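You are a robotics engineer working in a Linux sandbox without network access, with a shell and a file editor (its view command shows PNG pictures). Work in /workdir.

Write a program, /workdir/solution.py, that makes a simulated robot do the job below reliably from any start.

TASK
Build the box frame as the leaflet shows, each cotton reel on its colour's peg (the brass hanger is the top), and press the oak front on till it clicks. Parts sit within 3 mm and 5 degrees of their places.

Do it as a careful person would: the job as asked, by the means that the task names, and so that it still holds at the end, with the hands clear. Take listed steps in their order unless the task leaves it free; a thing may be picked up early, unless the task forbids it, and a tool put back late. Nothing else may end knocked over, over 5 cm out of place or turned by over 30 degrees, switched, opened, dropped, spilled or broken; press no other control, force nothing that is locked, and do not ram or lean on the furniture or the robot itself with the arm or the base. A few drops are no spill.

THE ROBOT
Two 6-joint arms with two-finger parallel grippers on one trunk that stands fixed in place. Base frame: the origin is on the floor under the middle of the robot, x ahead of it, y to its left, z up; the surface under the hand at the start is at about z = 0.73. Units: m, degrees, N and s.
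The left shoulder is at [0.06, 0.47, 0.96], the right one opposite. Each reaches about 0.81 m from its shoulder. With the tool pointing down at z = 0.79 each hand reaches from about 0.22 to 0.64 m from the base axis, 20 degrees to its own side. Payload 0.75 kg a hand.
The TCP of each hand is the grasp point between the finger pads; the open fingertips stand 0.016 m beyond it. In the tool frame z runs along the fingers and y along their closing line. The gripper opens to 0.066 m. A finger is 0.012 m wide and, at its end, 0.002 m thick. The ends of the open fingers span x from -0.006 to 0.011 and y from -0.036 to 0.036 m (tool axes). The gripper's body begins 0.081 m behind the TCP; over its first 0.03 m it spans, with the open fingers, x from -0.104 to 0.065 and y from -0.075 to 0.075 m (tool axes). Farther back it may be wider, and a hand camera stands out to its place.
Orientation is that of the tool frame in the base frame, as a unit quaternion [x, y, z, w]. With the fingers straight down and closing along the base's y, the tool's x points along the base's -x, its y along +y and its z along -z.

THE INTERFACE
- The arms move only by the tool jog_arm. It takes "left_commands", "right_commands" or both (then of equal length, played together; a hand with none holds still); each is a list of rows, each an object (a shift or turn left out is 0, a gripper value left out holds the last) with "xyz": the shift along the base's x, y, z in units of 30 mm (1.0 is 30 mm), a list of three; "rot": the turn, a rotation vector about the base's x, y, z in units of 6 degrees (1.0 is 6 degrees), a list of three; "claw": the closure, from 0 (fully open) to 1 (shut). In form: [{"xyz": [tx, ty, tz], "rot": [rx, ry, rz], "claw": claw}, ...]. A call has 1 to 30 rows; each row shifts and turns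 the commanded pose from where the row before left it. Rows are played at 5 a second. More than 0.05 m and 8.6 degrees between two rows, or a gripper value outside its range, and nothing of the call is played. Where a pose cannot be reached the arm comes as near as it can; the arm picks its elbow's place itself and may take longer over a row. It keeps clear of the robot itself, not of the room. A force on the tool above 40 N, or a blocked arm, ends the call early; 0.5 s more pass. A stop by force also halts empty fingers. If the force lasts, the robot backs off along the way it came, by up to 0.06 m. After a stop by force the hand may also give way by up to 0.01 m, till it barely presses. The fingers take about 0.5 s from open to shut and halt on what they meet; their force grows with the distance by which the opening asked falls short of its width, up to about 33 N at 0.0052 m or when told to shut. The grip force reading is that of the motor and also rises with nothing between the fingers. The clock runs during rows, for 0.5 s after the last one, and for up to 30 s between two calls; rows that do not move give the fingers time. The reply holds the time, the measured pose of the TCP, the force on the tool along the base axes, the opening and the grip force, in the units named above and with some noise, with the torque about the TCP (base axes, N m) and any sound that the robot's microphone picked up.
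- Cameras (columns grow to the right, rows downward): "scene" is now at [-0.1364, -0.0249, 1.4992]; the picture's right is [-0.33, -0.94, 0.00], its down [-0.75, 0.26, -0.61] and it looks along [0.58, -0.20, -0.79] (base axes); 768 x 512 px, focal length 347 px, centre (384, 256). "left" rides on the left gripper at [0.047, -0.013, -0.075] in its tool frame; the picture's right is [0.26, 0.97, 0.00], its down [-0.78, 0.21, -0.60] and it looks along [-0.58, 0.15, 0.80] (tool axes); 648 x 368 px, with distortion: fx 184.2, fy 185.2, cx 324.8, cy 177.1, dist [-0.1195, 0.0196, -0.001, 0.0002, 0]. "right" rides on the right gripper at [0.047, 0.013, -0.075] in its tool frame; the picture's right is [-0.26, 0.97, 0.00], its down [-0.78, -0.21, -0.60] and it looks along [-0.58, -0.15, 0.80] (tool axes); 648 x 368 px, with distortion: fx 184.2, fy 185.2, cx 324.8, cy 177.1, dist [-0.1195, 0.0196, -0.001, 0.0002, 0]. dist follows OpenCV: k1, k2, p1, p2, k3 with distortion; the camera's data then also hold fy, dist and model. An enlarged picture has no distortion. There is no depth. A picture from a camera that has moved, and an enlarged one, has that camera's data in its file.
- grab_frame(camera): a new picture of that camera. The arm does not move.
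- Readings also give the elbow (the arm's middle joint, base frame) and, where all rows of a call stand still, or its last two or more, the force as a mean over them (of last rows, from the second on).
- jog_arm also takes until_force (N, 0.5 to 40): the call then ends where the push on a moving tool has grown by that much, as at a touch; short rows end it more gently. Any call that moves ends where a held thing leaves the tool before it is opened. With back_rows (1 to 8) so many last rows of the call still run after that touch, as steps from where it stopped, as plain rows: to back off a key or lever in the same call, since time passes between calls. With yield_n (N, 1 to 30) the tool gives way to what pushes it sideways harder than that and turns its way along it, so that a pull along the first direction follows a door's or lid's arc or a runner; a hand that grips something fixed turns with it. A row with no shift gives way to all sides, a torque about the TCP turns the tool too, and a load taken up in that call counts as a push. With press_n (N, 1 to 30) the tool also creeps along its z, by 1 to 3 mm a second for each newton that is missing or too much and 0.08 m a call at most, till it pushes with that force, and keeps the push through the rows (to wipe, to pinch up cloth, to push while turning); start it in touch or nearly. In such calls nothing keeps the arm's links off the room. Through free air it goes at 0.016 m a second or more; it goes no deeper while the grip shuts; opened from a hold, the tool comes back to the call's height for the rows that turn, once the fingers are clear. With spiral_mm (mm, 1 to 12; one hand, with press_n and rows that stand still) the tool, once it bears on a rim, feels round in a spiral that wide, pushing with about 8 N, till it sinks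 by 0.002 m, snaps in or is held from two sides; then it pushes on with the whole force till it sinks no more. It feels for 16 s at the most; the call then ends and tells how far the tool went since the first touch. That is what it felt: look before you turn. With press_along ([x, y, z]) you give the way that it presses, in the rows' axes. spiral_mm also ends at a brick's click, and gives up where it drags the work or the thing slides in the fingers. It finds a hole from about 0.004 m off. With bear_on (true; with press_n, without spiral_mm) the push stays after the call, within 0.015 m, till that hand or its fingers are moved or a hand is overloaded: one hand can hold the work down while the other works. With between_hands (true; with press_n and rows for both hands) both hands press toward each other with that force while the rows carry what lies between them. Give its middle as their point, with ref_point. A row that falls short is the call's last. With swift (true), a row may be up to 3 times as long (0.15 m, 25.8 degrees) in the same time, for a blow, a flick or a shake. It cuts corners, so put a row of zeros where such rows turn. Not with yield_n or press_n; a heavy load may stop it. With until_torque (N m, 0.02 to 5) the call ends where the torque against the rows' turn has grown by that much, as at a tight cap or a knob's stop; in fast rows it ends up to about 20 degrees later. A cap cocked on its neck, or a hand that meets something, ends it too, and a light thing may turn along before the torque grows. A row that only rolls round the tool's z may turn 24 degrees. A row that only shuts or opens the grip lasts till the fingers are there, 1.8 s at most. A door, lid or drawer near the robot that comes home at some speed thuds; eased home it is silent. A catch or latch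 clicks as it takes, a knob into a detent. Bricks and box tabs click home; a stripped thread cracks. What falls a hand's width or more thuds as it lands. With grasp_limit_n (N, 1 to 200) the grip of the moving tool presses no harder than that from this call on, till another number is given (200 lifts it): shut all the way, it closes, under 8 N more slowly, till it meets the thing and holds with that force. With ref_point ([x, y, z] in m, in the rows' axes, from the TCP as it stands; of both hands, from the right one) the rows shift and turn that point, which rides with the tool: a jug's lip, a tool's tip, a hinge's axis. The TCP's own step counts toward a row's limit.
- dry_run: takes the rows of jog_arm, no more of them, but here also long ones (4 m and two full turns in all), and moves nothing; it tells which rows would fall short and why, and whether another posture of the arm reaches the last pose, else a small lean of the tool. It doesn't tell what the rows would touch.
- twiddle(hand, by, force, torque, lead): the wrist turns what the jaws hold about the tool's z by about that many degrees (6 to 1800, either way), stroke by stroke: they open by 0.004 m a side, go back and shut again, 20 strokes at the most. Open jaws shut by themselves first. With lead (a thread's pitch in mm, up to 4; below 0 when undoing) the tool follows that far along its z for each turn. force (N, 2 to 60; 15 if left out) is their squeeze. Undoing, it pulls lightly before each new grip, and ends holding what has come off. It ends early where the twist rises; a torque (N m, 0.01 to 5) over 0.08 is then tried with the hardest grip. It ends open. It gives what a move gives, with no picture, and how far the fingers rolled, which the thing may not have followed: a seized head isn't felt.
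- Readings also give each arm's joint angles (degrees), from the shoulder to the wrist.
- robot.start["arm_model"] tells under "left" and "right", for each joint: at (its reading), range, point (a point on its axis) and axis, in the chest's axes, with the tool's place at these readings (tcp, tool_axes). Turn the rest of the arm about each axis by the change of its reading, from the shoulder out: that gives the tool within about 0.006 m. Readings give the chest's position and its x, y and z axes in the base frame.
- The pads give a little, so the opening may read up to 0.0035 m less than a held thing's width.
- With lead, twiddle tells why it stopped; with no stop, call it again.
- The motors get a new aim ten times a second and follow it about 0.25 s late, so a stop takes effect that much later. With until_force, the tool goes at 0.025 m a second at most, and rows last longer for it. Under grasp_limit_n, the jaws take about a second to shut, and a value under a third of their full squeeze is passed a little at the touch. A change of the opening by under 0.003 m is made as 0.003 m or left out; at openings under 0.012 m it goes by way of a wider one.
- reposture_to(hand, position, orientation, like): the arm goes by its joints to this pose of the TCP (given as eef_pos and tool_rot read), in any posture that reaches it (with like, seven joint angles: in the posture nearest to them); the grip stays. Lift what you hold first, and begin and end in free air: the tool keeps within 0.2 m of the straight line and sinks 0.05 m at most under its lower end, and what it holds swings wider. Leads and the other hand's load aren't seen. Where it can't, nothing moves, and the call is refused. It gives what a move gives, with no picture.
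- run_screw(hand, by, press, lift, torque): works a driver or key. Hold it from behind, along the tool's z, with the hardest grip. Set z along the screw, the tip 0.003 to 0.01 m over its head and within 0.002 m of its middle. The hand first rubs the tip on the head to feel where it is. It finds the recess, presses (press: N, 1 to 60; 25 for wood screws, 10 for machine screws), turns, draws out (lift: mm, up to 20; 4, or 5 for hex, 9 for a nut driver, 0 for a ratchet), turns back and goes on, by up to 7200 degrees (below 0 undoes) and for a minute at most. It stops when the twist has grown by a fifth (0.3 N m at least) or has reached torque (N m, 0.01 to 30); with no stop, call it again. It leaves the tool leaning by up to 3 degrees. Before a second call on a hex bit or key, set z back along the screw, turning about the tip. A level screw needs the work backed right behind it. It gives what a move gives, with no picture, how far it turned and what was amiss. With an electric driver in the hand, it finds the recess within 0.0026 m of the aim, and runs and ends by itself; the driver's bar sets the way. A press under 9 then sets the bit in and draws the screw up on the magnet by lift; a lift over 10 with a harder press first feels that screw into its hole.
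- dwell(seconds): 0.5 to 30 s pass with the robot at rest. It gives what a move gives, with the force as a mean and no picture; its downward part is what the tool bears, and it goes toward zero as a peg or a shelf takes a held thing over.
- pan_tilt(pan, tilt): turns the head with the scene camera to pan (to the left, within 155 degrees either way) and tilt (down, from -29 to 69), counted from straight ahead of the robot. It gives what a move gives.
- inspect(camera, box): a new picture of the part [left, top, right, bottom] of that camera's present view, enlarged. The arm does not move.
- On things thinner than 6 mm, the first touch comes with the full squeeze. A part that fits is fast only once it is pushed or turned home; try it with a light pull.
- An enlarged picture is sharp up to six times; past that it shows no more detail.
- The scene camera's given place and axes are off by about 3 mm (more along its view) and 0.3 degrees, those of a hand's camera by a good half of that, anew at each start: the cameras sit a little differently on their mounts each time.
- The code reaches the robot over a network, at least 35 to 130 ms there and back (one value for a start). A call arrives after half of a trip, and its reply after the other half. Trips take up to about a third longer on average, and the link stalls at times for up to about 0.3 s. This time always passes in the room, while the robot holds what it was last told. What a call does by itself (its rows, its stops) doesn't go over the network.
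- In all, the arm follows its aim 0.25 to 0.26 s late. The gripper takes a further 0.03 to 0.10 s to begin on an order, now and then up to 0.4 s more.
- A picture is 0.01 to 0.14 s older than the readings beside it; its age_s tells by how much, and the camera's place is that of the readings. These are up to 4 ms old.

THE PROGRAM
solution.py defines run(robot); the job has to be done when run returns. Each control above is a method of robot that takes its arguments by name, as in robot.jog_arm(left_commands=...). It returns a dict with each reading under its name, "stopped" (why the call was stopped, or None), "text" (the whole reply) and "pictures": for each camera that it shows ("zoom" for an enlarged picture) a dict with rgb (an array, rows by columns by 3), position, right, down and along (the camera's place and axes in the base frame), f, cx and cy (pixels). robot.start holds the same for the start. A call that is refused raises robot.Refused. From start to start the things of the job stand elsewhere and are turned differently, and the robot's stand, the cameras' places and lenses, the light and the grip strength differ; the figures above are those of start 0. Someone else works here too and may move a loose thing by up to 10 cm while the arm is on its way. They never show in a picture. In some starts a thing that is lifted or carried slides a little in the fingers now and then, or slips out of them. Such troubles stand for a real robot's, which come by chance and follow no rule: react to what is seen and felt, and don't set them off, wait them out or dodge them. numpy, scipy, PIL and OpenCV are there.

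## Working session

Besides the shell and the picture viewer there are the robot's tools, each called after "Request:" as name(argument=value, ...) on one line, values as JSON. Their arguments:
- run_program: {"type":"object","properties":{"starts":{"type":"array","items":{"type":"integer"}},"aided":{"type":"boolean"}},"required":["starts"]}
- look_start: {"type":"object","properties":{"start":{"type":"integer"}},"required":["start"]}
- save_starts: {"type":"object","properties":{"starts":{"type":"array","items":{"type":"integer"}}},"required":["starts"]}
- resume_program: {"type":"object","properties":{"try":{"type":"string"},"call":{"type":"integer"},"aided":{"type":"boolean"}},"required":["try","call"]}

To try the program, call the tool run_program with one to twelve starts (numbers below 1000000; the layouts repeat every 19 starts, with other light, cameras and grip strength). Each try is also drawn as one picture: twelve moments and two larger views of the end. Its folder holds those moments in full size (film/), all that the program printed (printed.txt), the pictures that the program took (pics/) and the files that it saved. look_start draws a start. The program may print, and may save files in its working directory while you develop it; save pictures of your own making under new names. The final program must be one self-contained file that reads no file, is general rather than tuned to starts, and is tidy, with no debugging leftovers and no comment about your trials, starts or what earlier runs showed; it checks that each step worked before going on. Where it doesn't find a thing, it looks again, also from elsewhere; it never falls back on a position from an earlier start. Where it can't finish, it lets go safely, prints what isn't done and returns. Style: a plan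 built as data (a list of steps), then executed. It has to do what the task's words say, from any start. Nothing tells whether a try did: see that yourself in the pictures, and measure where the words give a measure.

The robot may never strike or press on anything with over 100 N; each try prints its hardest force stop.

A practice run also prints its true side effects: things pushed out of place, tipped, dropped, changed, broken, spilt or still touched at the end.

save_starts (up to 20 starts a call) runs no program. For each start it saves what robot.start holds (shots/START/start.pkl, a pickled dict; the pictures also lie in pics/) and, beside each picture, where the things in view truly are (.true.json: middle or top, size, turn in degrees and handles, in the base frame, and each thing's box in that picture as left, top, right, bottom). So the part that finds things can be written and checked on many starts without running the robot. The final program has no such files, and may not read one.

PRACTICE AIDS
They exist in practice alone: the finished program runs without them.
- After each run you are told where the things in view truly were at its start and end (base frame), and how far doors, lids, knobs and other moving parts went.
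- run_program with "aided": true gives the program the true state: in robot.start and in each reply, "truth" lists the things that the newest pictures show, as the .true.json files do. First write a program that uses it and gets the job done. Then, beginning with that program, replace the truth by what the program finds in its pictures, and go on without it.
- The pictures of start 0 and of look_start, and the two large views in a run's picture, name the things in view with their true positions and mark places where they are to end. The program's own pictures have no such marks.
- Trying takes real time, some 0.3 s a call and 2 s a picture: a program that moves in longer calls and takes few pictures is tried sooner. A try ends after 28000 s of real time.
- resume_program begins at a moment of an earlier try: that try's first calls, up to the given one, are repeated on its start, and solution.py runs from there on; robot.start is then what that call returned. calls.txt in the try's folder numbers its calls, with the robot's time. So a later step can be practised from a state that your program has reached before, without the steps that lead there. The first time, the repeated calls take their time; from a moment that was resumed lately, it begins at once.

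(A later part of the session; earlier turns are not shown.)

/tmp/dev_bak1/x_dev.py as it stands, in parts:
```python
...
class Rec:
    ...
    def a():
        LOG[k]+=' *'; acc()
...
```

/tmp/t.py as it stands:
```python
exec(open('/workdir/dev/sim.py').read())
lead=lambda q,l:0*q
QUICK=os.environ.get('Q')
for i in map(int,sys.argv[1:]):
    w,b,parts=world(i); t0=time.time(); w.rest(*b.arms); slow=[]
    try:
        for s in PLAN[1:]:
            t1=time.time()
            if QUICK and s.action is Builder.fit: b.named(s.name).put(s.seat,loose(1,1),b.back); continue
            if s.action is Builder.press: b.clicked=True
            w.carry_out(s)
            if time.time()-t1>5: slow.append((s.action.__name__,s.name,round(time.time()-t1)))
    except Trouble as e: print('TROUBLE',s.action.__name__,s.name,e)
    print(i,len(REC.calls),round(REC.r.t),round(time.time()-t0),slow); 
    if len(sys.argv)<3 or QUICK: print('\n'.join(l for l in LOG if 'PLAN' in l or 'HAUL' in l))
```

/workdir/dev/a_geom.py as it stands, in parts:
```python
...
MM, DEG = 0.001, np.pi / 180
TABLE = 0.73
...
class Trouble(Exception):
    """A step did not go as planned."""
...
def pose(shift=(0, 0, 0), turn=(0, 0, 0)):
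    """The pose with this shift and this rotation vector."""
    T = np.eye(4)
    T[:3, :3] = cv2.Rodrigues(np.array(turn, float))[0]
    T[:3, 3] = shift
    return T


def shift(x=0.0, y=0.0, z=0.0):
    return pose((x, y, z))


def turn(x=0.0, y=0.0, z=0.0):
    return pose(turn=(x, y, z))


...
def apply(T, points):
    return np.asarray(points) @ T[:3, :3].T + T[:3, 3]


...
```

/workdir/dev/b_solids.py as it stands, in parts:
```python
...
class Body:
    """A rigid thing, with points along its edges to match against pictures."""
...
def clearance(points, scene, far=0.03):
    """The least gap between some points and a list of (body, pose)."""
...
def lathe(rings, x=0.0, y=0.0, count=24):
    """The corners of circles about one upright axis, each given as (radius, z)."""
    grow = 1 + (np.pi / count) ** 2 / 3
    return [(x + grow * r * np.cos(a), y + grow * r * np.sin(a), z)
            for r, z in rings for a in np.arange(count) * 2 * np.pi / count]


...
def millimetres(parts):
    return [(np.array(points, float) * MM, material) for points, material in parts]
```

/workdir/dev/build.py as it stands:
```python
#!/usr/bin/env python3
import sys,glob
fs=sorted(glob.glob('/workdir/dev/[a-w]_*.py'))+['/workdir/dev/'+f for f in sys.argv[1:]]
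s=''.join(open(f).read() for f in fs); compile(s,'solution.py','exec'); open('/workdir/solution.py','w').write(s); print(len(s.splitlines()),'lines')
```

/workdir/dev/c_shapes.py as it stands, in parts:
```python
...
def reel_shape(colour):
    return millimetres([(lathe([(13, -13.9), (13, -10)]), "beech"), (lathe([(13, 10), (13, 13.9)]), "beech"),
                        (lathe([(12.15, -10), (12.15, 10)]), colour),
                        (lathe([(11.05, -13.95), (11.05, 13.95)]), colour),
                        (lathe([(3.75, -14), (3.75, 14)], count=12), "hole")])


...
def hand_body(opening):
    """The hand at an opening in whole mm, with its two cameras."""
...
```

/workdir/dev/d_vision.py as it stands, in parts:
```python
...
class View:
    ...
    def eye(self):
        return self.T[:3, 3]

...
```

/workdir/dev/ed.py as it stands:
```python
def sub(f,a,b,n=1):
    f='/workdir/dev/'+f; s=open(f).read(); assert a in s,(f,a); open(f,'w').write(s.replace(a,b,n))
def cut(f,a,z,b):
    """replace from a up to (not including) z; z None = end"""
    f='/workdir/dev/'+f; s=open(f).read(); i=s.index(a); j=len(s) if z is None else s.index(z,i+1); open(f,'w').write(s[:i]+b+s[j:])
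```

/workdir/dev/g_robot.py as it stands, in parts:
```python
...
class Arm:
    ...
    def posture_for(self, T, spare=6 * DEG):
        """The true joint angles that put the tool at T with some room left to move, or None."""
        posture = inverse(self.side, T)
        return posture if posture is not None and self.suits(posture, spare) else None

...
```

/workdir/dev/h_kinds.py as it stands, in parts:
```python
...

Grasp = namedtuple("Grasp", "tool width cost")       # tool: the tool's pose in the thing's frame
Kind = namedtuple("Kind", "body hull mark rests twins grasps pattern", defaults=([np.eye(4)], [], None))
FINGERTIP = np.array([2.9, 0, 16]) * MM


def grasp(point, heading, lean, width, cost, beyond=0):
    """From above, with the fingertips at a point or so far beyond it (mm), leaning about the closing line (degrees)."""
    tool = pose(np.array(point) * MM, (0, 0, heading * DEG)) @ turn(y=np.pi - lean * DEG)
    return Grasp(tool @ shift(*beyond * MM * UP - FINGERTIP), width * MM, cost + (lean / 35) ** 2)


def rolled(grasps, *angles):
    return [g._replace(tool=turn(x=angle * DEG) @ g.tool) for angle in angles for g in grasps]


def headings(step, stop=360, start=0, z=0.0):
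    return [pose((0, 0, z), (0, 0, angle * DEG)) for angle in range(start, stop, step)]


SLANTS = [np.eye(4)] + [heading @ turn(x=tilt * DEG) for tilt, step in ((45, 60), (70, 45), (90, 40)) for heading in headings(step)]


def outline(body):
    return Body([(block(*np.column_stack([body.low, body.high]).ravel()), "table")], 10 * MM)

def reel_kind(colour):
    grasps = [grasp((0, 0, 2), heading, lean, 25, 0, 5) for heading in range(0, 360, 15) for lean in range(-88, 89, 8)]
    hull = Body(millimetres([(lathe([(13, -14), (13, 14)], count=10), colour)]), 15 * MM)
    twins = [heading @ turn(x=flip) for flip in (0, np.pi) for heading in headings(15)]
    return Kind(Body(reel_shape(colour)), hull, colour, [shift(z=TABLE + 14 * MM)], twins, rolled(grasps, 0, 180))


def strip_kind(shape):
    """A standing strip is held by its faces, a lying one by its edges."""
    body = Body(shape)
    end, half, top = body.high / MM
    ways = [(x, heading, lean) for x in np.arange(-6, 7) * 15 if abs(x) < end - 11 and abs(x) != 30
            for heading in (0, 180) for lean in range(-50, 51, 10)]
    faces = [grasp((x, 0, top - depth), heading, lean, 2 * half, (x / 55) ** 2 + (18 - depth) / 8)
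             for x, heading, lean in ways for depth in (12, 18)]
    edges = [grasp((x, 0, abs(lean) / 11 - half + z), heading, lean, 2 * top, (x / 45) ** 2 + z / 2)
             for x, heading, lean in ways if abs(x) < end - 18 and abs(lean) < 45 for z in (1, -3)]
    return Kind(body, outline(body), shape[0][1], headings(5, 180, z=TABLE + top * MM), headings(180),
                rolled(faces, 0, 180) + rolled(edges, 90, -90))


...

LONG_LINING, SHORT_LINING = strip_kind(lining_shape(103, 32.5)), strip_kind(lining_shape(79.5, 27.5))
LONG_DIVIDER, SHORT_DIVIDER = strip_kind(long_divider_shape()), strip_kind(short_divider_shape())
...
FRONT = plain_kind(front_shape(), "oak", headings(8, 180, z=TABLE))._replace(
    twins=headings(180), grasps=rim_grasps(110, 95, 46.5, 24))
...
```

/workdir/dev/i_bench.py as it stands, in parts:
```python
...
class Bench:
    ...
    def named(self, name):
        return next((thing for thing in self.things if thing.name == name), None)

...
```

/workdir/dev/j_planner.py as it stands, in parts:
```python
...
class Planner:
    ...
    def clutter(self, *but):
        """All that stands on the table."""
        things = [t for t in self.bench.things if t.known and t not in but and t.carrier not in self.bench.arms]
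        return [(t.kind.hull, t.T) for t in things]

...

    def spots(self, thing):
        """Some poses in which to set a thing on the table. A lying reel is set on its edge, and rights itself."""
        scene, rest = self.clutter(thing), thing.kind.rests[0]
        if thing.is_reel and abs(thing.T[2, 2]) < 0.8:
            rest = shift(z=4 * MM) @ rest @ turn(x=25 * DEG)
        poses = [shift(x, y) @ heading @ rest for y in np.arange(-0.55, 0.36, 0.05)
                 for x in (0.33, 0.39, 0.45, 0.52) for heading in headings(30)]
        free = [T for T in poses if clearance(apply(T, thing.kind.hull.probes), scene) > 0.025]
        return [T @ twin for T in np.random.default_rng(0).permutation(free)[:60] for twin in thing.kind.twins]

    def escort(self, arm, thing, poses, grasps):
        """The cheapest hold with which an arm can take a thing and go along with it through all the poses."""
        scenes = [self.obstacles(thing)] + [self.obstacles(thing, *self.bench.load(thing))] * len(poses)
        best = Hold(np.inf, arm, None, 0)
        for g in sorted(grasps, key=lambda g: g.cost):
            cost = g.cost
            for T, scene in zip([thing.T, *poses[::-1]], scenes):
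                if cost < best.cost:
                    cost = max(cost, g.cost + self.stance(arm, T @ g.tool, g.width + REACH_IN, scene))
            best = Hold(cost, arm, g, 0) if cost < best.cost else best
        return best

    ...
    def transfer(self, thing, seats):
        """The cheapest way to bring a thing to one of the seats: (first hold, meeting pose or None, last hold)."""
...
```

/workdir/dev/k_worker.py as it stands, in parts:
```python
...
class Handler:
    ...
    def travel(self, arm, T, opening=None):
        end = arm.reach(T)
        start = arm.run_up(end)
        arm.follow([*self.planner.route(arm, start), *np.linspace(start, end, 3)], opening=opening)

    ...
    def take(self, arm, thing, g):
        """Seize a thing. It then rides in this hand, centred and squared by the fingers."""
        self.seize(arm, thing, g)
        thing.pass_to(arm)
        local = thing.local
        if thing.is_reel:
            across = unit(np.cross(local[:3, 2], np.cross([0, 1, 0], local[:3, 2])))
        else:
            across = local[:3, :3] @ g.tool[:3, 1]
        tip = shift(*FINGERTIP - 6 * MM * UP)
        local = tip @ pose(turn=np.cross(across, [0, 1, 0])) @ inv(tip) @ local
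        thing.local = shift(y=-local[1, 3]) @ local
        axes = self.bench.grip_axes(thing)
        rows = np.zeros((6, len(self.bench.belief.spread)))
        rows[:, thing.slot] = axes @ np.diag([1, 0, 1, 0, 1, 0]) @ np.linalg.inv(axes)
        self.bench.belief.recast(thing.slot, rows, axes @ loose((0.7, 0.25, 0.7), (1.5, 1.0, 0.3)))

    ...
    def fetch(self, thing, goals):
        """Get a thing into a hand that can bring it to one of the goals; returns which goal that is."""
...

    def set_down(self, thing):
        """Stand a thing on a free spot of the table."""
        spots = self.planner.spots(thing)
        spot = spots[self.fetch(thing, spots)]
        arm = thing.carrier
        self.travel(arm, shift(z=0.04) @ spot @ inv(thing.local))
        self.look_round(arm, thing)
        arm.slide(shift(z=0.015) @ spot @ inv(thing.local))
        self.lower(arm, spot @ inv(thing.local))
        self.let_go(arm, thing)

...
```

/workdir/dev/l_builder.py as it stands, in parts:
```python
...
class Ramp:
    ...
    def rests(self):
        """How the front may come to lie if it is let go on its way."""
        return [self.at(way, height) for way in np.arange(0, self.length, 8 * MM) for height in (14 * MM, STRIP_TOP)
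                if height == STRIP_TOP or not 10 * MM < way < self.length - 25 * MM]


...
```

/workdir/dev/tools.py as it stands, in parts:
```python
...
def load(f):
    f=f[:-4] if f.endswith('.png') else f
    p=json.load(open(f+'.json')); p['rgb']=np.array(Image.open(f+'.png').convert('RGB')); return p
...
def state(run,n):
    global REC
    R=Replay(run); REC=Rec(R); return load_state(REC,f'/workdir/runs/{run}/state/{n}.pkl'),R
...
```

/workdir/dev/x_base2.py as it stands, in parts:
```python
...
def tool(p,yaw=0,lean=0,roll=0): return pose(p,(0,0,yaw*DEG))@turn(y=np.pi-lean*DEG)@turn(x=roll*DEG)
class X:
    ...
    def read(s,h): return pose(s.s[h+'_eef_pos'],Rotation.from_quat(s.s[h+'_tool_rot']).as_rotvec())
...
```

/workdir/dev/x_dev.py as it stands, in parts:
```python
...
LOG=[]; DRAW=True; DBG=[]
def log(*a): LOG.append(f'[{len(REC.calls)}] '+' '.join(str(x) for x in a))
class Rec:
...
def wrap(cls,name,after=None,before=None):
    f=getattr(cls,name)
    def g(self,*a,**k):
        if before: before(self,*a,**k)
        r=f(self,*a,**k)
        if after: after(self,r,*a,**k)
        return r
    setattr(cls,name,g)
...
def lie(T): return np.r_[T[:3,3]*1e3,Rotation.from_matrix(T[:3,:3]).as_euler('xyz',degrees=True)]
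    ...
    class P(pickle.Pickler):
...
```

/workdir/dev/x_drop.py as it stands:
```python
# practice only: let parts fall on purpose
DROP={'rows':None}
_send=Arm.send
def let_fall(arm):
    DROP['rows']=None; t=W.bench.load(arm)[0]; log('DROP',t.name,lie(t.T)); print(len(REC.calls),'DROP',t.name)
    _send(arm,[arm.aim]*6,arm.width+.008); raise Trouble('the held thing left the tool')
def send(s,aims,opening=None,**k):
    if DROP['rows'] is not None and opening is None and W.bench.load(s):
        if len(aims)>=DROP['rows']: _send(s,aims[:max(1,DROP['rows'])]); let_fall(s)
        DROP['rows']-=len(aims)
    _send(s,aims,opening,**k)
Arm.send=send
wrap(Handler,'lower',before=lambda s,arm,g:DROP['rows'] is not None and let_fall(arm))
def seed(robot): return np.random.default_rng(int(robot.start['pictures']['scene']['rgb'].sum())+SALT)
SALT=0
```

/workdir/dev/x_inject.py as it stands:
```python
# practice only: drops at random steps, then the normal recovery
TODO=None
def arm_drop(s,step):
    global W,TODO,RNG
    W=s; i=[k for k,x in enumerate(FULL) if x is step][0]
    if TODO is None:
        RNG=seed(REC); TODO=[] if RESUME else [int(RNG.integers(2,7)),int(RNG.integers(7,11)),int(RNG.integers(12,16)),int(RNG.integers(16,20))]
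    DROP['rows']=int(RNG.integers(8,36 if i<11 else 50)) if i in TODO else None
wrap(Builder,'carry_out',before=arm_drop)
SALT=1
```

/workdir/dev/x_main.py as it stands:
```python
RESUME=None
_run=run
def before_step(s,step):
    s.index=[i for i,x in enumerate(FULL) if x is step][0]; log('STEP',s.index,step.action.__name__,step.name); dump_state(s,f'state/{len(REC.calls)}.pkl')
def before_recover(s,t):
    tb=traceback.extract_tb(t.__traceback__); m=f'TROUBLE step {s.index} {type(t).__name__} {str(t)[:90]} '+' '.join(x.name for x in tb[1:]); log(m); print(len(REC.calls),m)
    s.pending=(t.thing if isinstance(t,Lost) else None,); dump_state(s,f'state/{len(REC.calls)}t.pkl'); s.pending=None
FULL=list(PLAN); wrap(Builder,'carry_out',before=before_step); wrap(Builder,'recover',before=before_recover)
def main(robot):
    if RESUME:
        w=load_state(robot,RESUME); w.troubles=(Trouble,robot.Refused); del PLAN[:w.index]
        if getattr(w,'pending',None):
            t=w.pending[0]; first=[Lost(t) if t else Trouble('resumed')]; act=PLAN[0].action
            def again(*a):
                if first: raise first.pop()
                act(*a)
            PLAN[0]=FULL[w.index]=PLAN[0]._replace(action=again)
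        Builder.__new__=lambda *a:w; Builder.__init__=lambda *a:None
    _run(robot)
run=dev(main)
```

```bash
cd /workdir && cat > /tmp/a3.py <<'EOF'
exec(open('/workdir/dev/tools.py').read()); exec(open('/workdir/dev/x_dev.py').read())
w,R=state('033_start36','227t'); b=w.bench; t=b.named('pink reel'); P=w.planner; arm=b.right
print(lie(t.T),[(o.name,o.T[:3,3]*1e3) for o in b.load(None)])
for g in t.kind.grasps:
    T=t.T@g.tool
    if T[2,2]<-.8 and abs(T[2,1])<.14:
        pr=apply(T,hand_body(39).probes); near=hand_body(39).probes[:,2]>-.034
        print(T[:3,2],arm.posture_for(T) is not None,[(o.name,round(clearance(pr,[(o.kind.hull,o.T)])*1e3,1)) for o in b.things if o.known and o is not t and clearance(pr,[(o.kind.hull,o.T)])<.02],pr[:,2].min())
EOF
python /tmp/a3.py
```

```text
[ 343.3 -388.5  741.2   88.6   -2.7  -67.8] [('back', array([ 456.3, -178.7,  730.5])), ('rack', array([486.5, 125. , 729.9])), ('leaflet', array([ 660.9, -197.5,  730.1])), ('wall', array([   0., -748.,  730.])), ('pink reel', array([ 343.3, -388.5,  741.2])), ('black reel', array([ 363.7, -413. ,  744. ])), ('white reel', array([ 283.4, -480.6,  744. ])), ('oak front', array([ 522.3, -486. ,  729.8]))]
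[ 0. -0. -1.] True [('black reel', np.float64(-7.3))] 0.735334890745462
[ 0.2  0.  -1. ] False [('black reel', np.float64(-6.6))] 0.7347065249728759
[ 0.3  0.1 -1. ] False [('black reel', np.float64(-5.8))] 0.734186692917497
[ 0.4  0.1 -0.9] False [('black reel', np.float64(-4.9))] 0.7337855125189832
[ 0.5  0.2 -0.8] False [('black reel', np.float64(-3.9))] 0.7335107922974554
[ 0.5  0.2 -0.8] False [('black reel', np.float64(-3.1))] 0.7334892512993696
[ 0.4  0.1 -0.9] False [('black reel', np.float64(-3.8))] 0.7337688645929435
[ 0.3  0.1 -1. ] False [('black reel', np.float64(-4.6))] 0.7341752620964473
[ 0.2  0.  -1. ] False [('black reel', np.float64(-5.4))] 0.7347005337447455
[ 0. -0. -1.] False [('black reel', np.float64(-6.1))] 0.7353344557226916
[-0.5 -0.3 -0.8] True [('back', np.float64(13.4)), ('black reel', np.float64(-7.6)), ('oak front', np.float64(-5.5))] 0.7333274643383253
[-0.4 -0.2 -0.9] True [('black reel', np.float64(-7.5)), ('oak front', np.float64(0.9))] 0.7335620716868098
[-0.3 -0.2 -0.9] True [('black reel', np.float64(-7.5)), ('oak front', np.float64(10.7))] 0.7339256204896798
[-0.2 -0.1 -1. ] True [('black reel', np.float64(-7.6)), ('oak front', np.float64(17.7))] 0.7344110346830183
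[-0.  -0.1 -1. ] True [('black reel', np.float64(-7.8))] 0.7350088662317024
[-0.  -0.1 -1. ] False [('black reel', np.float64(-8.0))] 0.7350112192771239
[-0.2 -0.1 -1. ] False [('black reel', np.float64(-8.2)), ('oak front', np.float64(17.3))] 0.7344189159460842
[-0.3 -0.2 -0.9] False [('black reel', np.float64(-8.1)), ('oak front', np.float64(10.7))] 0.7339388765705691
[-0.4 -0.2 -0.9] False [('black reel', np.float64(-8.0)), ('oak front', np.float64(4.2))] 0.7335804445709867
[-0.5 -0.3 -0.8] False [('black reel', np.float64(-8.0)), ('oak front', np.float64(-4.6))] 0.7333505964184982
```

View /workdir/runs/033_start36/film.png

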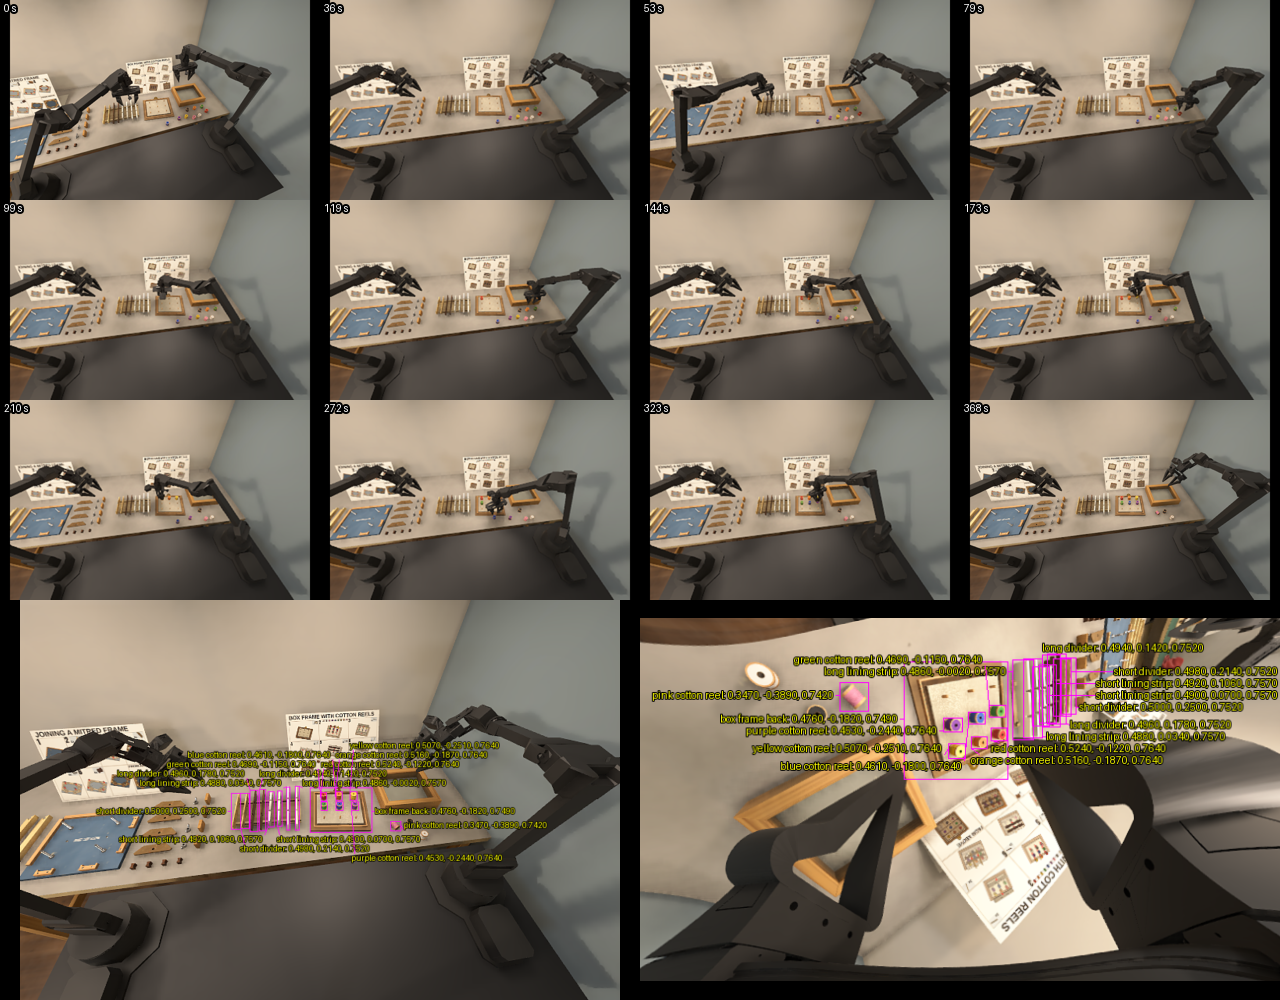

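```bash
cd /workdir && python - <<'EOF'
exec(open('/workdir/dev/ed.py').read())
cut('h_kinds.py','Grasp = ','FINGERTIP','''Grasp = namedtuple("Grasp", "tool width cost")       # tool: the tool's pose in the thing's frame

# mark: the material that it is known by; rests: the ways that it stands on the table; twins: turns that leave it
# the same; makeshifts: other ways to set it down; pattern: what to seek, if that is not the body
Kind = namedtuple("Kind", "body hull mark rests twins grasps makeshifts pattern", defaults=([np.eye(4)], [], [], None))
''')
cut('h_kinds.py','def reel_kind','def strip_kind','''def reel_kind(colour):
    """A reel is held by its sides, a lying one also by its ends. Set down on its edge, it rights itself."""
    sides = [grasp((0, 0, 2), heading, lean, 25, 0, 5) for heading in range(0, 360, 15) for lean in range(-88, 89, 8)]
    ends = [g._replace(tool=heading @ g.tool) for g in rolled([grasp((0, 0, 0), 0, 0, 28, 3, 4)], 90, -90)
            for heading in headings(15)]
    hull = Body(millimetres([(lathe([(13, -14), (13, 14)], count=10), colour)]), 15 * MM)
    twins = [heading @ turn(x=flip) for flip in (0, np.pi) for heading in headings(15)]
    return Kind(Body(reel_shape(colour)), hull, colour, [tipped(14, 0)], twins, rolled(sides, 0, 180) + ends,
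                [tipped(18, 25), tipped(13, 90)])


''')
sub('h_kinds.py','''rolled(faces, 0, 180) + rolled(edges, 90, -90))''','''rolled(faces, 0, 180) + rolled(edges, 90, -90), [tipped(half, 90)])''')
sub('h_kinds.py','''SLANTS = [np.eye(4)] + [heading @ turn(x=tilt * DEG) for tilt, step in ((45, 60), (70, 45), (90, 40)) for heading in headings(step)]


''','''def tipped(height, angle):
    """The pose of a thing's centre at this height (mm) over the table."""
    return pose((0, 0, TABLE + height * MM), (angle * DEG, 0, 0))


''')
sub('h_kinds.py','''LONG_LINING, SHORT_LINING = ''','''SLANTS = [heading @ turn(x=tilt * DEG) for tilt, step in ((0, 360), (45, 60), (70, 45), (90, 40))
          for heading in headings(step)]
LONG_LINING, SHORT_LINING = ''')
cut('j_planner.py','    def spots','    def escort','''    def spots(self, thing, rest):
        """Some poses in which a thing, resting this way, has room around it on the table."""
        scene = self.clutter(thing)
        poses = [shift(x, y) @ heading @ rest for y in np.arange(-0.55, 0.36, 0.05)
                 for x in (0.35, 0.4, 0.45, 0.52) for heading in headings(30)]
        free = [T for T in poses if clearance(apply(T, thing.kind.hull.probes), scene) > 0.025]
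        count = 30 if thing.is_reel else 80
        return [T @ twin for T in np.random.default_rng(0).permutation(free)[:count] for twin in thing.kind.twins]

''')
cut('k_worker.py','    def set_down','        arm = thing.carrier\n        self.travel(arm, shift(z=0.04)','''    def set_down(self, thing):
        """Put a thing on a free spot of the table, upright if the hands can do that."""
        for rest in [thing.kind.rests[0], *thing.kind.makeshifts]:
            spots = self.planner.spots(thing, rest)
            with contextlib.suppress(Awkward):
                spot = spots[self.fetch(thing, spots)]
                break
        else:
            raise Trouble(f"the {thing.name} can be put nowhere")
''')
sub('k_worker.py','''        if thing.is_reel:
            across''','''        if thing.is_reel and abs(g.tool[2, 1]) < 0.5:
            across''')
EOF
cat >> /tmp/s0.py <<'EOF'
EOF
cat > /tmp/a2.py <<'EOF'
exec(open('/workdir/dev/tools.py').read()); exec(open('/workdir/dev/x_dev.py').read())
for run,n,name in (('033_start36','227t','pink reel'),('033_start20','82t','orange reel'),('033_start34','50t','red reel')):
    w,R=state(run,n); b=w.bench; t=b.named(name); P=w.planner
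    for k in range(2):
      for rest in [t.kind.rests[0],*t.kind.makeshifts]:
        t0=time.time(); S=P.spots(t,rest)
        try: a,m,z=P.transfer(t,S)
        except Awkward: print('no',time.time()-t0); continue
        print(len(S),LOG[-1],lie(S[z.choice]),(t.T@a.grasp.tool)[:3,2],(S[z.choice]@a.grasp.tool)[:3,2],time.time()-t0); t.local=S[z.choice]; break
      if abs(t.T[2,2])>.5: break
EOF
python /tmp/a2.py
```

```text
no 5.890108585357666
no 9.045369863510132
1440 [0] PLAN pink reel right c0.5 tip[ 1.  -3.9 -0. ] lean-0 cam-165 | None | right c0.3 tip[ 1.  -3.9 -0. ] lean-0 cam-165 [ 350. -350.  743.   90.   30.   90.] [ 0.1 -0.3 -1. ] [-0.  -0.3 -1. ] 5.015815258026123
no 5.29901647567749
1440 [0] PLAN pink reel right c1.3 tip[ 2.4 -4.1  0.5] lean-72 cam120 | None | right c2.3 tip[ 2.4 -4.1  0.5] lean-72 cam120 [350.  100.  748.   24.2   6.3  76.4] [-0.3 -0.  -1. ] [ 0.7  0.2 -0.7] 9.13064169883728
no 6.784121990203857
1440 [0] PLAN orange reel right c4.8 tip[ 1.3 -4.8  1.1] lean-80 cam105 | None | right c4.8 tip[ 1.3 -4.8  1.1] lean-80 cam105 [ 350.  -550.   748.    24.2    6.3  -13.6] [ 0.1 -0.3 -1. ] [-0.  -0.8 -0.6] 8.598052740097046
no 4.825631141662598
1440 [0] PLAN red reel right c3.2 tip[ 0.  -4.1  0.8] lean-56 cam-90 | None | right c5.0 tip[ 0.  -4.1  0.8] lean-56 cam-90 [ 520.  -550.   748.   155.8    6.3   73.6] [ 0.5 -0.2 -0.8] [-0.5  0.1 -0.8] 7.397166728973389
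```

```bash
cd /workdir && cat >> dev/x_inject.py <<'EOF'
TOWS={'n':None}
def tow_drop(s,t,h,path,*a):
    if t.kind is FRONT and a:
        if TOWS['n'] is None: TOWS['n']=-1 if RESUME else int(RNG.integers(3,15))
        TOWS['n']-=1
        if TOWS['n']==0:
            log('DROP front'); print(len(REC.calls),'DROP front'); _send(h.arm,[h.arm.aim]*6,h.arm.width+.02); raise Trouble('the held thing left the tool')
wrap(Handler,'tow',before=tow_drop)
EOF
python dev/build.py x_dev.py x_main.py x_drop.py x_inject.py; Q=1 python /tmp/t.py 3 | head -3
```

```text
2156 lines
3 89 206 6 []
[9] HAUL back right c0.2 tip[-1.2  0.7 31.2] lean-16 cam-30 6 [-99.4   0.   -0.    0.   -0.    0. ]
[17] HAUL oak front right c0.0 tip[110.    0.   46.5] lean-0 cam90 11 [-155.2  -79.7    0.1   -0.    -0.    -9.4]
```

Request:
run_program(starts=[20,34,36,22,28,31], aided=true)

```text
start 20: the program ran to its end; ended at 1236 s after 675 calls; force stops 0; side effects: rf across on the floor; picture: runs/034_start20/film.png
truly, at the start (base frame, m): box frame back middle [0.447, -0.05, 0.749], turned -89.0 degrees; long lining strip middle [0.582, 0.135, 0.757], turned -12.0 degrees; long lining strip middle [0.59, 0.17, 0.757], turned -12.0 degrees; short lining strip middle [0.597, 0.205, 0.757], turned -12.0 degrees; short lining strip middle [0.605, 0.24, 0.757], turned -12.0 degrees; long divider middle [0.612, 0.275, 0.752], turned -12.0 degrees; long divider middle [0.62, 0.31, 0.752], turned -12.0 degrees; short divider middle [0.628, 0.346, 0.752], turned -12.0 degrees; short divider middle [0.635, 0.381, 0.752], turned -12.0 degrees; red cotton reel middle [0.394, -0.506, 0.744], turned -55.0 degrees; orange cotton reel middle [0.404, -0.385, 0.744],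 turned -86.0 degrees; yellow cotton reel middle [0.489, -0.228, 0.744], turned -99.0 degrees; green cotton reel middle [0.413, -0.446, 0.744], turned -94.0 degrees; blue cotton reel middle [0.37, -0.215, 0.744], turned -85.0 degrees; purple cotton reel middle [0.409, -0.262, 0.744], turned 156.0 degrees; pink cotton reel middle [0.358, -0.261, 0.744], turned -102.0 degrees
truly, at the end (base frame, m): box frame back middle [0.447, -0.049, 0.749], turned -89.0 degrees; long lining strip middle [0.516, -0.048, 0.761], turned -89.0 degrees; long lining strip middle [0.348, -0.05, 0.761], turned -89.0 degrees; short lining strip middle [0.431, 0.05, 0.761], turned 1.0 degrees; short lining strip middle [0.434, -0.149, 0.761], turned 1.0 degrees; long divider middle [0.46, -0.049, 0.766], turned -89.0 degrees; long divider middle [0.405, -0.049, 0.766], turned -89.0 degrees; short divider middle [0.432, -0.017, 0.766], turned 1.0 degrees; short divider middle [0.127, -0.388, 0.002], turned -72.0 degrees; red cotton reel middle [0.487, 0.016, 0.764], turned 79.0 degrees; orange cotton reel middle [0.487, -0.048, 0.764], turned 170.0 degrees; yellow cotton reel middle [0.489, -0.114, 0.764], turned 63.0 degrees; green cotton reel middle [0.431, 0.016, 0.764], turned 115.0 degrees; blue cotton reel middle [0.432, -0.049, 0.764], turned -175.0 degrees; purple cotton reel middle [0.433, -0.114, 0.764], turned 126.0 degrees; pink cotton reel middle [0.376, 0.015, 0.764], turned 63.0 degrees
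127 TROUBLE step 5 Lost the green reel is not where it was fit fetch take seize approach glance
146 DROP green reel
147 TROUBLE step 5 Trouble the held thing left the tool fit insert travel follow advance send let_fall
230 DROP purple reel
231 TROUBLE step 7 Trouble the held thing left the tool fit insert travel follow advance send let_fall
458 DROP right lining
459 TROUBLE step 15 Trouble the held thing left the tool fit fetch slide follow advance send let_fall
643 DROP right short divider
644 TROUBLE step 19 Trouble the held thing left the tool fit insert travel follow advance send let_fall
668 TROUBLE step 19 Lost the right short divider is not where it was fit fetch take seize
675 TROUBLE step 19 Trouble the right short divider can be put nowhere fit set_down
675 TROUBLE step 19 Trouble the right short divider can be put nowhere fit set_down
675 TROUBLE step 19 Trouble the right short divider can be put nowhere fit set_down
675 TROUBLE step 19 Trouble the right short divider can be put nowhere fit set_down
675 TROUBLE step 19 Trouble the right short divider can be put nowhere fit set_down
Stopped: the right short divider can be put nowhere. Not done: fit the right short divider, line up the oak front, draw on the oak front, press the oak front, check the oak front.
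calls 675 real 1749 cpu 463

start 34: the program ran to its end; ended at 536 s after 318 calls; force stops 0; side effects: none; picture: runs/034_start34/film.png
truly, at the start (base frame, m): box frame back middle [0.445, -0.079, 0.749], turned -94.0 degrees; long lining strip middle [0.327, 0.118, 0.757], turned -6.0 degrees; long lining strip middle [0.331, 0.154, 0.757], turned -6.0 degrees; short lining strip middle [0.334, 0.189, 0.757], turned -6.0 degrees; short lining strip middle [0.338, 0.225, 0.757], turned -6.0 degrees; long divider middle [0.341, 0.261, 0.752], turned -6.0 degrees; long divider middle [0.345, 0.297, 0.752], turned -6.0 degrees; short divider middle [0.349, 0.333, 0.752], turned -6.0 degrees; short divider middle [0.352, 0.368, 0.752], turned -6.0 degrees; red cotton reel middle [0.256, -0.462, 0.744], turned -82.0 degrees; orange cotton reel middle [0.311, -0.377, 0.744], turned -90.0 degrees; yellow cotton reel middle [0.241, -0.287, 0.744], turned -96.0 degrees; green cotton reel middle [0.301, -0.42, 0.744], turned -84.0 degrees; blue cotton reel middle [0.242, -0.172, 0.744], turned -83.0 degrees; purple cotton reel middle [0.294, -0.253, 0.744], turned -78.0 degrees; pink cotton reel middle [0.262, -0.367, 0.744], turned -96.0 degrees
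truly, at the end (base frame, m): box frame back middle [0.445, -0.079, 0.749], turned -94.0 degrees; long lining strip middle [0.327, 0.118, 0.757], turned -6.0 degrees; long lining strip middle [0.331, 0.154, 0.757], turned -6.0 degrees; short lining strip middle [0.334, 0.189, 0.757], turned -6.0 degrees; short lining strip middle [0.338, 0.225, 0.757], turned -6.0 degrees; long divider middle [0.341, 0.261, 0.752], turned -6.0 degrees; long divider middle [0.345, 0.297, 0.752], turned -6.0 degrees; short divider middle [0.349, 0.333, 0.752], turned -6.0 degrees; short divider middle [0.352, 0.368, 0.752], turned -6.0 degrees; red cotton reel middle [0.491, -0.017, 0.764], turned 109.0 degrees; orange cotton reel middle [0.486, -0.082, 0.764], turned -34.0 degrees; yellow cotton reel middle [0.481, -0.146, 0.764], turned -26.0 degrees; green cotton reel middle [0.435, -0.013, 0.764], turned -178.0 degrees; blue cotton reel middle [0.43, -0.078, 0.764], turned 108.0 degrees; purple cotton reel middle [0.426, -0.142, 0.764], turned -28.0 degrees; pink cotton reel middle [0.381, -0.009, 0.764], turned -56.0 degrees
40 DROP red reel
41 TROUBLE step 2 Trouble the held thing left the tool fit insert travel follow advance send let_fall
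230 TROUBLE step 8 Lost the pink reel is not where it was fit fetch take seize approach glance
309 DROP white reel
310 TROUBLE step 10 Trouble the held thing left the tool fit insert travel follow advance send let_fall
318 TROUBLE step 10 Trouble the white reel can be put nowhere fit set_down
318 TROUBLE step 10 Trouble the white reel can be put nowhere fit set_down
318 TROUBLE step 10 Trouble the white reel can be put nowhere fit set_down
318 TROUBLE step 10 Trouble the white reel can be put nowhere fit set_down
318 TROUBLE step 10 Trouble the white reel can be put nowhere fit set_down
318 TROUBLE step 10 Trouble the white reel can be put nowhere fit set_down
Stopped: the white reel can be put nowhere. Not done: fit the white reel, pull in the back, fit the top lining, fit the bottom lining, fit the left lining, fit the right lining, fit the upper long divider, fit the lower long divider, fit the left short divider, fit the right short divider, line up the oak front, draw on the oak front, press the oak front, check the oak front.
calls 318 real 897 cpu 249

start 36: the program ran to its end; ended at 99 s after 48 calls; force stops 0; side effects: none; picture: runs/034_start36/film.png
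truly, at the start (base frame, m): box frame back middle [0.475, -0.182, 0.749], turned -97.0 degrees; long lining strip middle [0.486, -0.002, 0.757], turned -3.0 degrees; long lining strip middle [0.488, 0.034, 0.757], turned -3.0 degrees; short lining strip middle [0.49, 0.07, 0.757], turned -3.0 degrees; short lining strip middle [0.492, 0.106, 0.757], turned -3.0 degrees; long divider middle [0.494, 0.142, 0.752], turned -3.0 degrees; long divider middle [0.496, 0.178, 0.752], turned -3.0 degrees; short divider middle [0.498, 0.214, 0.752], turned -3.0 degrees; short divider middle [0.5, 0.25, 0.752], turned -3.0 degrees; red cotton reel middle [0.312, -0.561, 0.744], turned 37.0 degrees; orange cotton reel middle [0.366, -0.479, 0.744], turned -131.0 degrees; yellow cotton reel middle [0.306, -0.374, 0.744], turned -81.0 degrees; green cotton reel middle [0.363, -0.548, 0.744], turned -90.0 degrees; blue cotton reel middle [0.288, -0.209, 0.744], turned 160.0 degrees; purple cotton reel middle [0.307, -0.313, 0.744], turned -105.0 degrees; pink cotton reel middle [0.282, -0.431, 0.744], turned -102.0 degrees
truly, at the end (base frame, m): box frame back middle [0.475, -0.182, 0.749], turned -97.0 degrees; long lining strip middle [0.486, -0.002, 0.757], turned -3.0 degrees; long lining strip middle [0.488, 0.034, 0.757], turned -3.0 degrees; short lining strip middle [0.49, 0.07, 0.757], turned -3.0 degrees; short lining strip middle [0.492, 0.106, 0.757], turned -3.0 degrees; long divider middle [0.494, 0.142, 0.752], turned -3.0 degrees; long divider middle [0.496, 0.178, 0.752], turned -3.0 degrees; short divider middle [0.498, 0.214, 0.752], turned -3.0 degrees; short divider middle [0.5, 0.25, 0.752], turned -3.0 degrees; red cotton reel middle [0.488, -0.427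, 0.788], turned 146.0 degrees; orange cotton reel middle [0.366, -0.479, 0.744], turned -131.0 degrees; yellow cotton reel middle [0.306, -0.374, 0.744], turned -81.0 degrees; green cotton reel middle [0.363, -0.548, 0.744], turned -90.0 degrees; blue cotton reel middle [0.288, -0.209, 0.744], turned 160.0 degrees; purple cotton reel middle [0.307, -0.313, 0.744], turned -105.0 degrees; pink cotton reel middle [0.282, -0.431, 0.744], turned -102.0 degrees
39 DROP red reel
40 TROUBLE step 2 Trouble the held thing left the tool fit insert travel follow advance send let_fall
48 TROUBLE step 2 Trouble the red reel can be put nowhere fit set_down
48 TROUBLE step 2 Trouble the red reel can be put nowhere fit set_down
48 TROUBLE step 2 Trouble the red reel can be put nowhere fit set_down
48 TROUBLE step 2 Trouble the red reel can be put nowhere fit set_down
48 TROUBLE step 2 Trouble the red reel can be put nowhere fit set_down
48 TROUBLE step 2 Trouble the red reel can be put nowhere fit set_down
Stopped: the red reel can be put nowhere. Not done: fit the red reel, fit the orange reel, fit the yellow reel, fit the green reel, fit the blue reel, fit the purple reel, fit the pink reel, fit the black reel, fit the white reel, pull in the back, fit the top lining, fit the bottom lining, fit the left lining, fit the right lining, fit the upper long divider, fit the lower long divider, fit the left short divider, fit the right short divider, line up the oak front, draw on the oak front, press the oak front, check the oak front.
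calls 48 real 385 cpu 199

start 22: the program ran to its end; ended at 1263 s after 660 calls; force stops 0; side effects: none; picture: runs/034_start22/film.png
truly, at the start (base frame, m): box frame back middle [0.524, -0.053, 0.749], turned -90.0 degrees; long lining strip middle [0.497, 0.144, 0.757], turned 20.0 degrees; long lining strip middle [0.485, 0.178, 0.757], turned 20.0 degrees; short lining strip middle [0.473, 0.211, 0.757], turned 20.0 degrees; short lining strip middle [0.461, 0.245, 0.757], turned 20.0 degrees; long divider middle [0.449, 0.279, 0.752], turned 20.0 degrees; long divider middle [0.436, 0.313, 0.752], turned 20.0 degrees; short divider middle [0.424, 0.347, 0.752], turned 20.0 degrees; short divider middle [0.412, 0.381, 0.752], turned 20.0 degrees; red cotton reel middle [0.337, -0.507, 0.744], turned -113.0 degrees; orange cotton reel middle [0.408, -0.385, 0.744], turned -90.0 degrees; yellow cotton reel middle [0.331, -0.307, 0.744], turned -78.0 degrees; green cotton reel middle [0.4, -0.435, 0.744], turned -81.0 degrees; blue cotton reel middle [0.358, -0.161, 0.744], turned -144.0 degrees; purple cotton reel middle [0.401, -0.281, 0.744], turned -66.0 degrees; pink cotton reel middle [0.364, -0.368, 0.744], turned -89.0 degrees
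truly, at the end (base frame, m): box frame back middle [0.423, -0.051, 0.749], turned -90.0 degrees; long lining strip middle [0.493, -0.052, 0.761], turned -91.0 degrees; long lining strip middle [0.325, -0.051, 0.761], turned 89.0 degrees; short lining strip middle [0.409, 0.05, 0.761], turned 0.0 degrees; short lining strip middle [0.407, -0.15, 0.761], turned 180.0 degrees; long divider middle [0.435, -0.05, 0.766], turned 89.0 degrees; long divider middle [0.381, -0.05, 0.766], turned 89.0 degrees; short divider middle [0.464, 0.257, 0.741], turned -51.0 degrees; short divider middle [0.41, 0.383, 0.752], turned 20.0 degrees; red cotton reel middle [0.464, 0.014, 0.764], turned 48.0 degrees; orange cotton reel middle [0.464, -0.051, 0.764], turned 7.0 degrees; yellow cotton reel middle [0.464, -0.116, 0.764], turned -128.0 degrees; green cotton reel middle [0.409, 0.014, 0.764], turned 7.0 degrees; blue cotton reel middle [0.408, -0.052, 0.764], turned -18.0 degrees; purple cotton reel middle [0.409, -0.116, 0.764], turned -7.0 degrees; pink cotton reel middle [0.354, 0.014, 0.764], turned -178.0 degrees
35 TROUBLE step 2 Lost the red reel is not where it was fit fetch take seize approach
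109 DROP yellow reel
110 TROUBLE step 4 Trouble the held thing left the tool fit insert travel follow advance send let_fall
319 DROP white reel
320 TROUBLE step 10 Trouble the held thing left the tool fit insert travel follow advance send let_fall
385 DROP top lining
386 TROUBLE step 12 Trouble the held thing left the tool fit insert travel follow advance send let_fall
616 DROP left short divider
617 TROUBLE step 18 Trouble the held thing left the tool fit insert travel follow advance send let_fall
635 TROUBLE step 18 Lost the left short divider is not where it was fit fetch take seize
652 TROUBLE step 18 Lost the left short divider is not where it was fit fetch take seize
660 TROUBLE step 18 Trouble the left short divider can be put nowhere fit set_down
660 TROUBLE step 18 Trouble the left short divider can be put nowhere fit set_down
660 TROUBLE step 18 Trouble the left short divider can be put nowhere fit set_down
660 TROUBLE step 18 Trouble the left short divider can be put nowhere fit set_down
Stopped: the left short divider can be put nowhere. Not done: fit the left short divider, fit the right short divider, line up the oak front, draw on the oak front, press the oak front, check the oak front.
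calls 660 real 1705 cpu 409

start 28: the program ran to its end; ended at 278 s after 160 calls; force stops 0; side effects: none; picture: runs/034_start28/film.png
truly, at the start (base frame, m): box frame back middle [0.493, -0.065, 0.749], turned -179.0 degrees; long lining strip middle [0.518, 0.118, 0.757], turned -19.0 degrees; long lining strip middle [0.53, 0.152, 0.757], turned -19.0 degrees; short lining strip middle [0.542, 0.186, 0.757], turned -19.0 degrees; short lining strip middle [0.553, 0.22, 0.757], turned -19.0 degrees; long divider middle [0.565, 0.254, 0.752], turned -19.0 degrees; long divider middle [0.577, 0.288, 0.752], turned -19.0 degrees; short divider middle [0.589, 0.322, 0.752], turned -19.0 degrees; short divider middle [0.601, 0.356, 0.752], turned -19.0 degrees; red cotton reel middle [0.357, -0.473, 0.744], turned -65.0 degrees; orange cotton reel middle [0.402, -0.371, 0.744], turned -102.0 degrees; yellow cotton reel middle [0.34, -0.294, 0.744], turned -108.0 degrees; green cotton reel middle [0.413, -0.443, 0.744], turned -90.0 degrees; blue cotton reel middle [0.348, -0.236, 0.744], turned -87.0 degrees; purple cotton reel middle [0.401, -0.258, 0.744], turned -101.0 degrees; pink cotton reel middle [0.339, -0.344, 0.744], turned -94.0 degrees
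truly, at the end (base frame, m): box frame back middle [0.493, -0.065, 0.749], turned -179.0 degrees; long lining strip middle [0.518, 0.118, 0.757], turned -19.0 degrees; long lining strip middle [0.53, 0.152, 0.757], turned -19.0 degrees; short lining strip middle [0.542, 0.186, 0.757], turned -19.0 degrees; short lining strip middle [0.553, 0.22, 0.757], turned -19.0 degrees; long divider middle [0.565, 0.254, 0.752], turned -19.0 degrees; long divider middle [0.577, 0.288, 0.752], turned -19.0 degrees; short divider middle [0.589, 0.322, 0.752], turned -19.0 degrees; short divider middle [0.601, 0.356, 0.752], turned -19.0 degrees; red cotton reel middle [0.559, -0.104, 0.764], turned 89.0 degrees; orange cotton reel middle [0.494, -0.105, 0.764], turned 77.0 degrees; yellow cotton reel middle [0.428, -0.106, 0.764], turned -92.0 degrees; green cotton reel middle [0.557, -0.048, 0.764], turned 24.0 degrees; blue cotton reel middle [0.531, -0.226, 0.742], turned -128.0 degrees; purple cotton reel middle [0.401, -0.258, 0.744], turned -101.0 degrees; pink cotton reel middle [0.339, -0.344, 0.744], turned -94.0 degrees
151 DROP blue reel
152 TROUBLE step 6 Trouble the held thing left the tool fit insert travel follow advance send let_fall
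160 TROUBLE step 6 Trouble the blue reel can be put nowhere fit set_down
160 TROUBLE step 6 Trouble the blue reel can be put nowhere fit set_down
160 TROUBLE step 6 Trouble the blue reel can be put nowhere fit set_down
160 TROUBLE step 6 Trouble the blue reel can be put nowhere fit set_down
160 TROUBLE step 6 Trouble the blue reel can be put nowhere fit set_down
160 TROUBLE step 6 Trouble the blue reel can be put nowhere fit set_down
Stopped: the blue reel can be put nowhere. Not done: fit the blue reel, fit the purple reel, fit the pink reel, fit the black reel, fit the white reel, pull in the back, fit the top lining, fit the bottom lining, fit the left lining, fit the right lining, fit the upper long divider, fit the lower long divider, fit the left short divider, fit the right short divider, line up the oak front, draw on the oak front, press the oak front, check the oak front.
calls 160 real 566 cpu 220

start 31: the program ran to its end; ended at 141 s after 76 calls; force stops 0; side effects: none; picture: runs/034_start31/film.png
truly, at the start (base frame, m): box frame back middle [0.482, -0.075, 0.749], turned -172.0 degrees; long lining strip middle [0.514, 0.12, 0.757], turned -10.0 degrees; long lining strip middle [0.52, 0.155, 0.757], turned -10.0 degrees; short lining strip middle [0.526, 0.191, 0.757], turned -10.0 degrees; short lining strip middle [0.532, 0.226, 0.757], turned -10.0 degrees; long divider middle [0.538, 0.262, 0.752], turned -10.0 degrees; long divider middle [0.545, 0.297, 0.752], turned -10.0 degrees; short divider middle [0.551, 0.333, 0.752], turned -10.0 degrees; short divider middle [0.557, 0.368, 0.752], turned -10.0 degrees; red cotton reel middle [0.334, -0.512, 0.744], turned -99.0 degrees; orange cotton reel middle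 [0.398, -0.39, 0.744], turned -76.0 degrees; yellow cotton reel middle [0.337, -0.296, 0.744], turned -86.0 degrees; green cotton reel middle [0.379, -0.474, 0.744], turned -93.0 degrees; blue cotton reel middle [0.363, -0.242, 0.744], turned -93.0 degrees; purple cotton reel middle [0.416, -0.249, 0.744], turned -90.0 degrees; pink cotton reel middle [0.342, -0.352, 0.744], turned -88.0 degrees
truly, at the end (base frame, m): box frame back middle [0.482, -0.075, 0.749], turned -172.0 degrees; long lining strip middle [0.514, 0.12, 0.757], turned -10.0 degrees; long lining strip middle [0.52, 0.155, 0.757], turned -10.0 degrees; short lining strip middle [0.526, 0.191, 0.757], turned -10.0 degrees; short lining strip middle [0.532, 0.226, 0.757], turned -10.0 degrees; long divider middle [0.538, 0.262, 0.752], turned -10.0 degrees; long divider middle [0.545, 0.297, 0.752], turned -10.0 degrees; short divider middle [0.551, 0.333, 0.752], turned -10.0 degrees; short divider middle [0.557, 0.368, 0.752], turned -10.0 degrees; red cotton reel middle [0.551, -0.106, 0.764], turned -180.0 degrees; orange cotton reel middle [0.443, -0.274, 0.742], turned -72.0 degrees; yellow cotton reel middle [0.337, -0.296, 0.744], turned -86.0 degrees; green cotton reel middle [0.379, -0.474, 0.744], turned -93.0 degrees; blue cotton reel middle [0.363, -0.242, 0.744], turned -93.0 degrees; purple cotton reel middle [0.416, -0.248, 0.744], turned -88.0 degrees; pink cotton reel middle [0.342, -0.352, 0.744], turned -88.0 degrees
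67 DROP orange reel
68 TROUBLE step 3 Trouble the held thing left the tool fit insert travel follow advance send let_fall
76 TROUBLE step 3 Trouble the orange reel can be put nowhere fit set_down
76 TROUBLE step 3 Trouble the orange reel can be put nowhere fit set_down
76 TROUBLE step 3 Trouble the orange reel can be put nowhere fit set_down
76 TROUBLE step 3 Trouble the orange reel can be put nowhere fit set_down
76 TROUBLE step 3 Trouble the orange reel can be put nowhere fit set_down
76 TROUBLE step 3 Trouble the orange reel can be put nowhere fit set_down
Stopped: the orange reel can be put nowhere. Not done: fit the orange reel, fit the yellow reel, fit the green reel, fit the blue reel, fit the purple reel, fit the pink reel, fit the black reel, fit the white reel, pull in the back, fit the top lining, fit the bottom lining, fit the left lining, fit the right lining, fit the upper long divider, fit the lower long divider, fit the left short divider, fit the right short divider, line up the oak front, draw on the oak front, press the oak front, check the oak front.
calls 76 real 437 cpu 213
```

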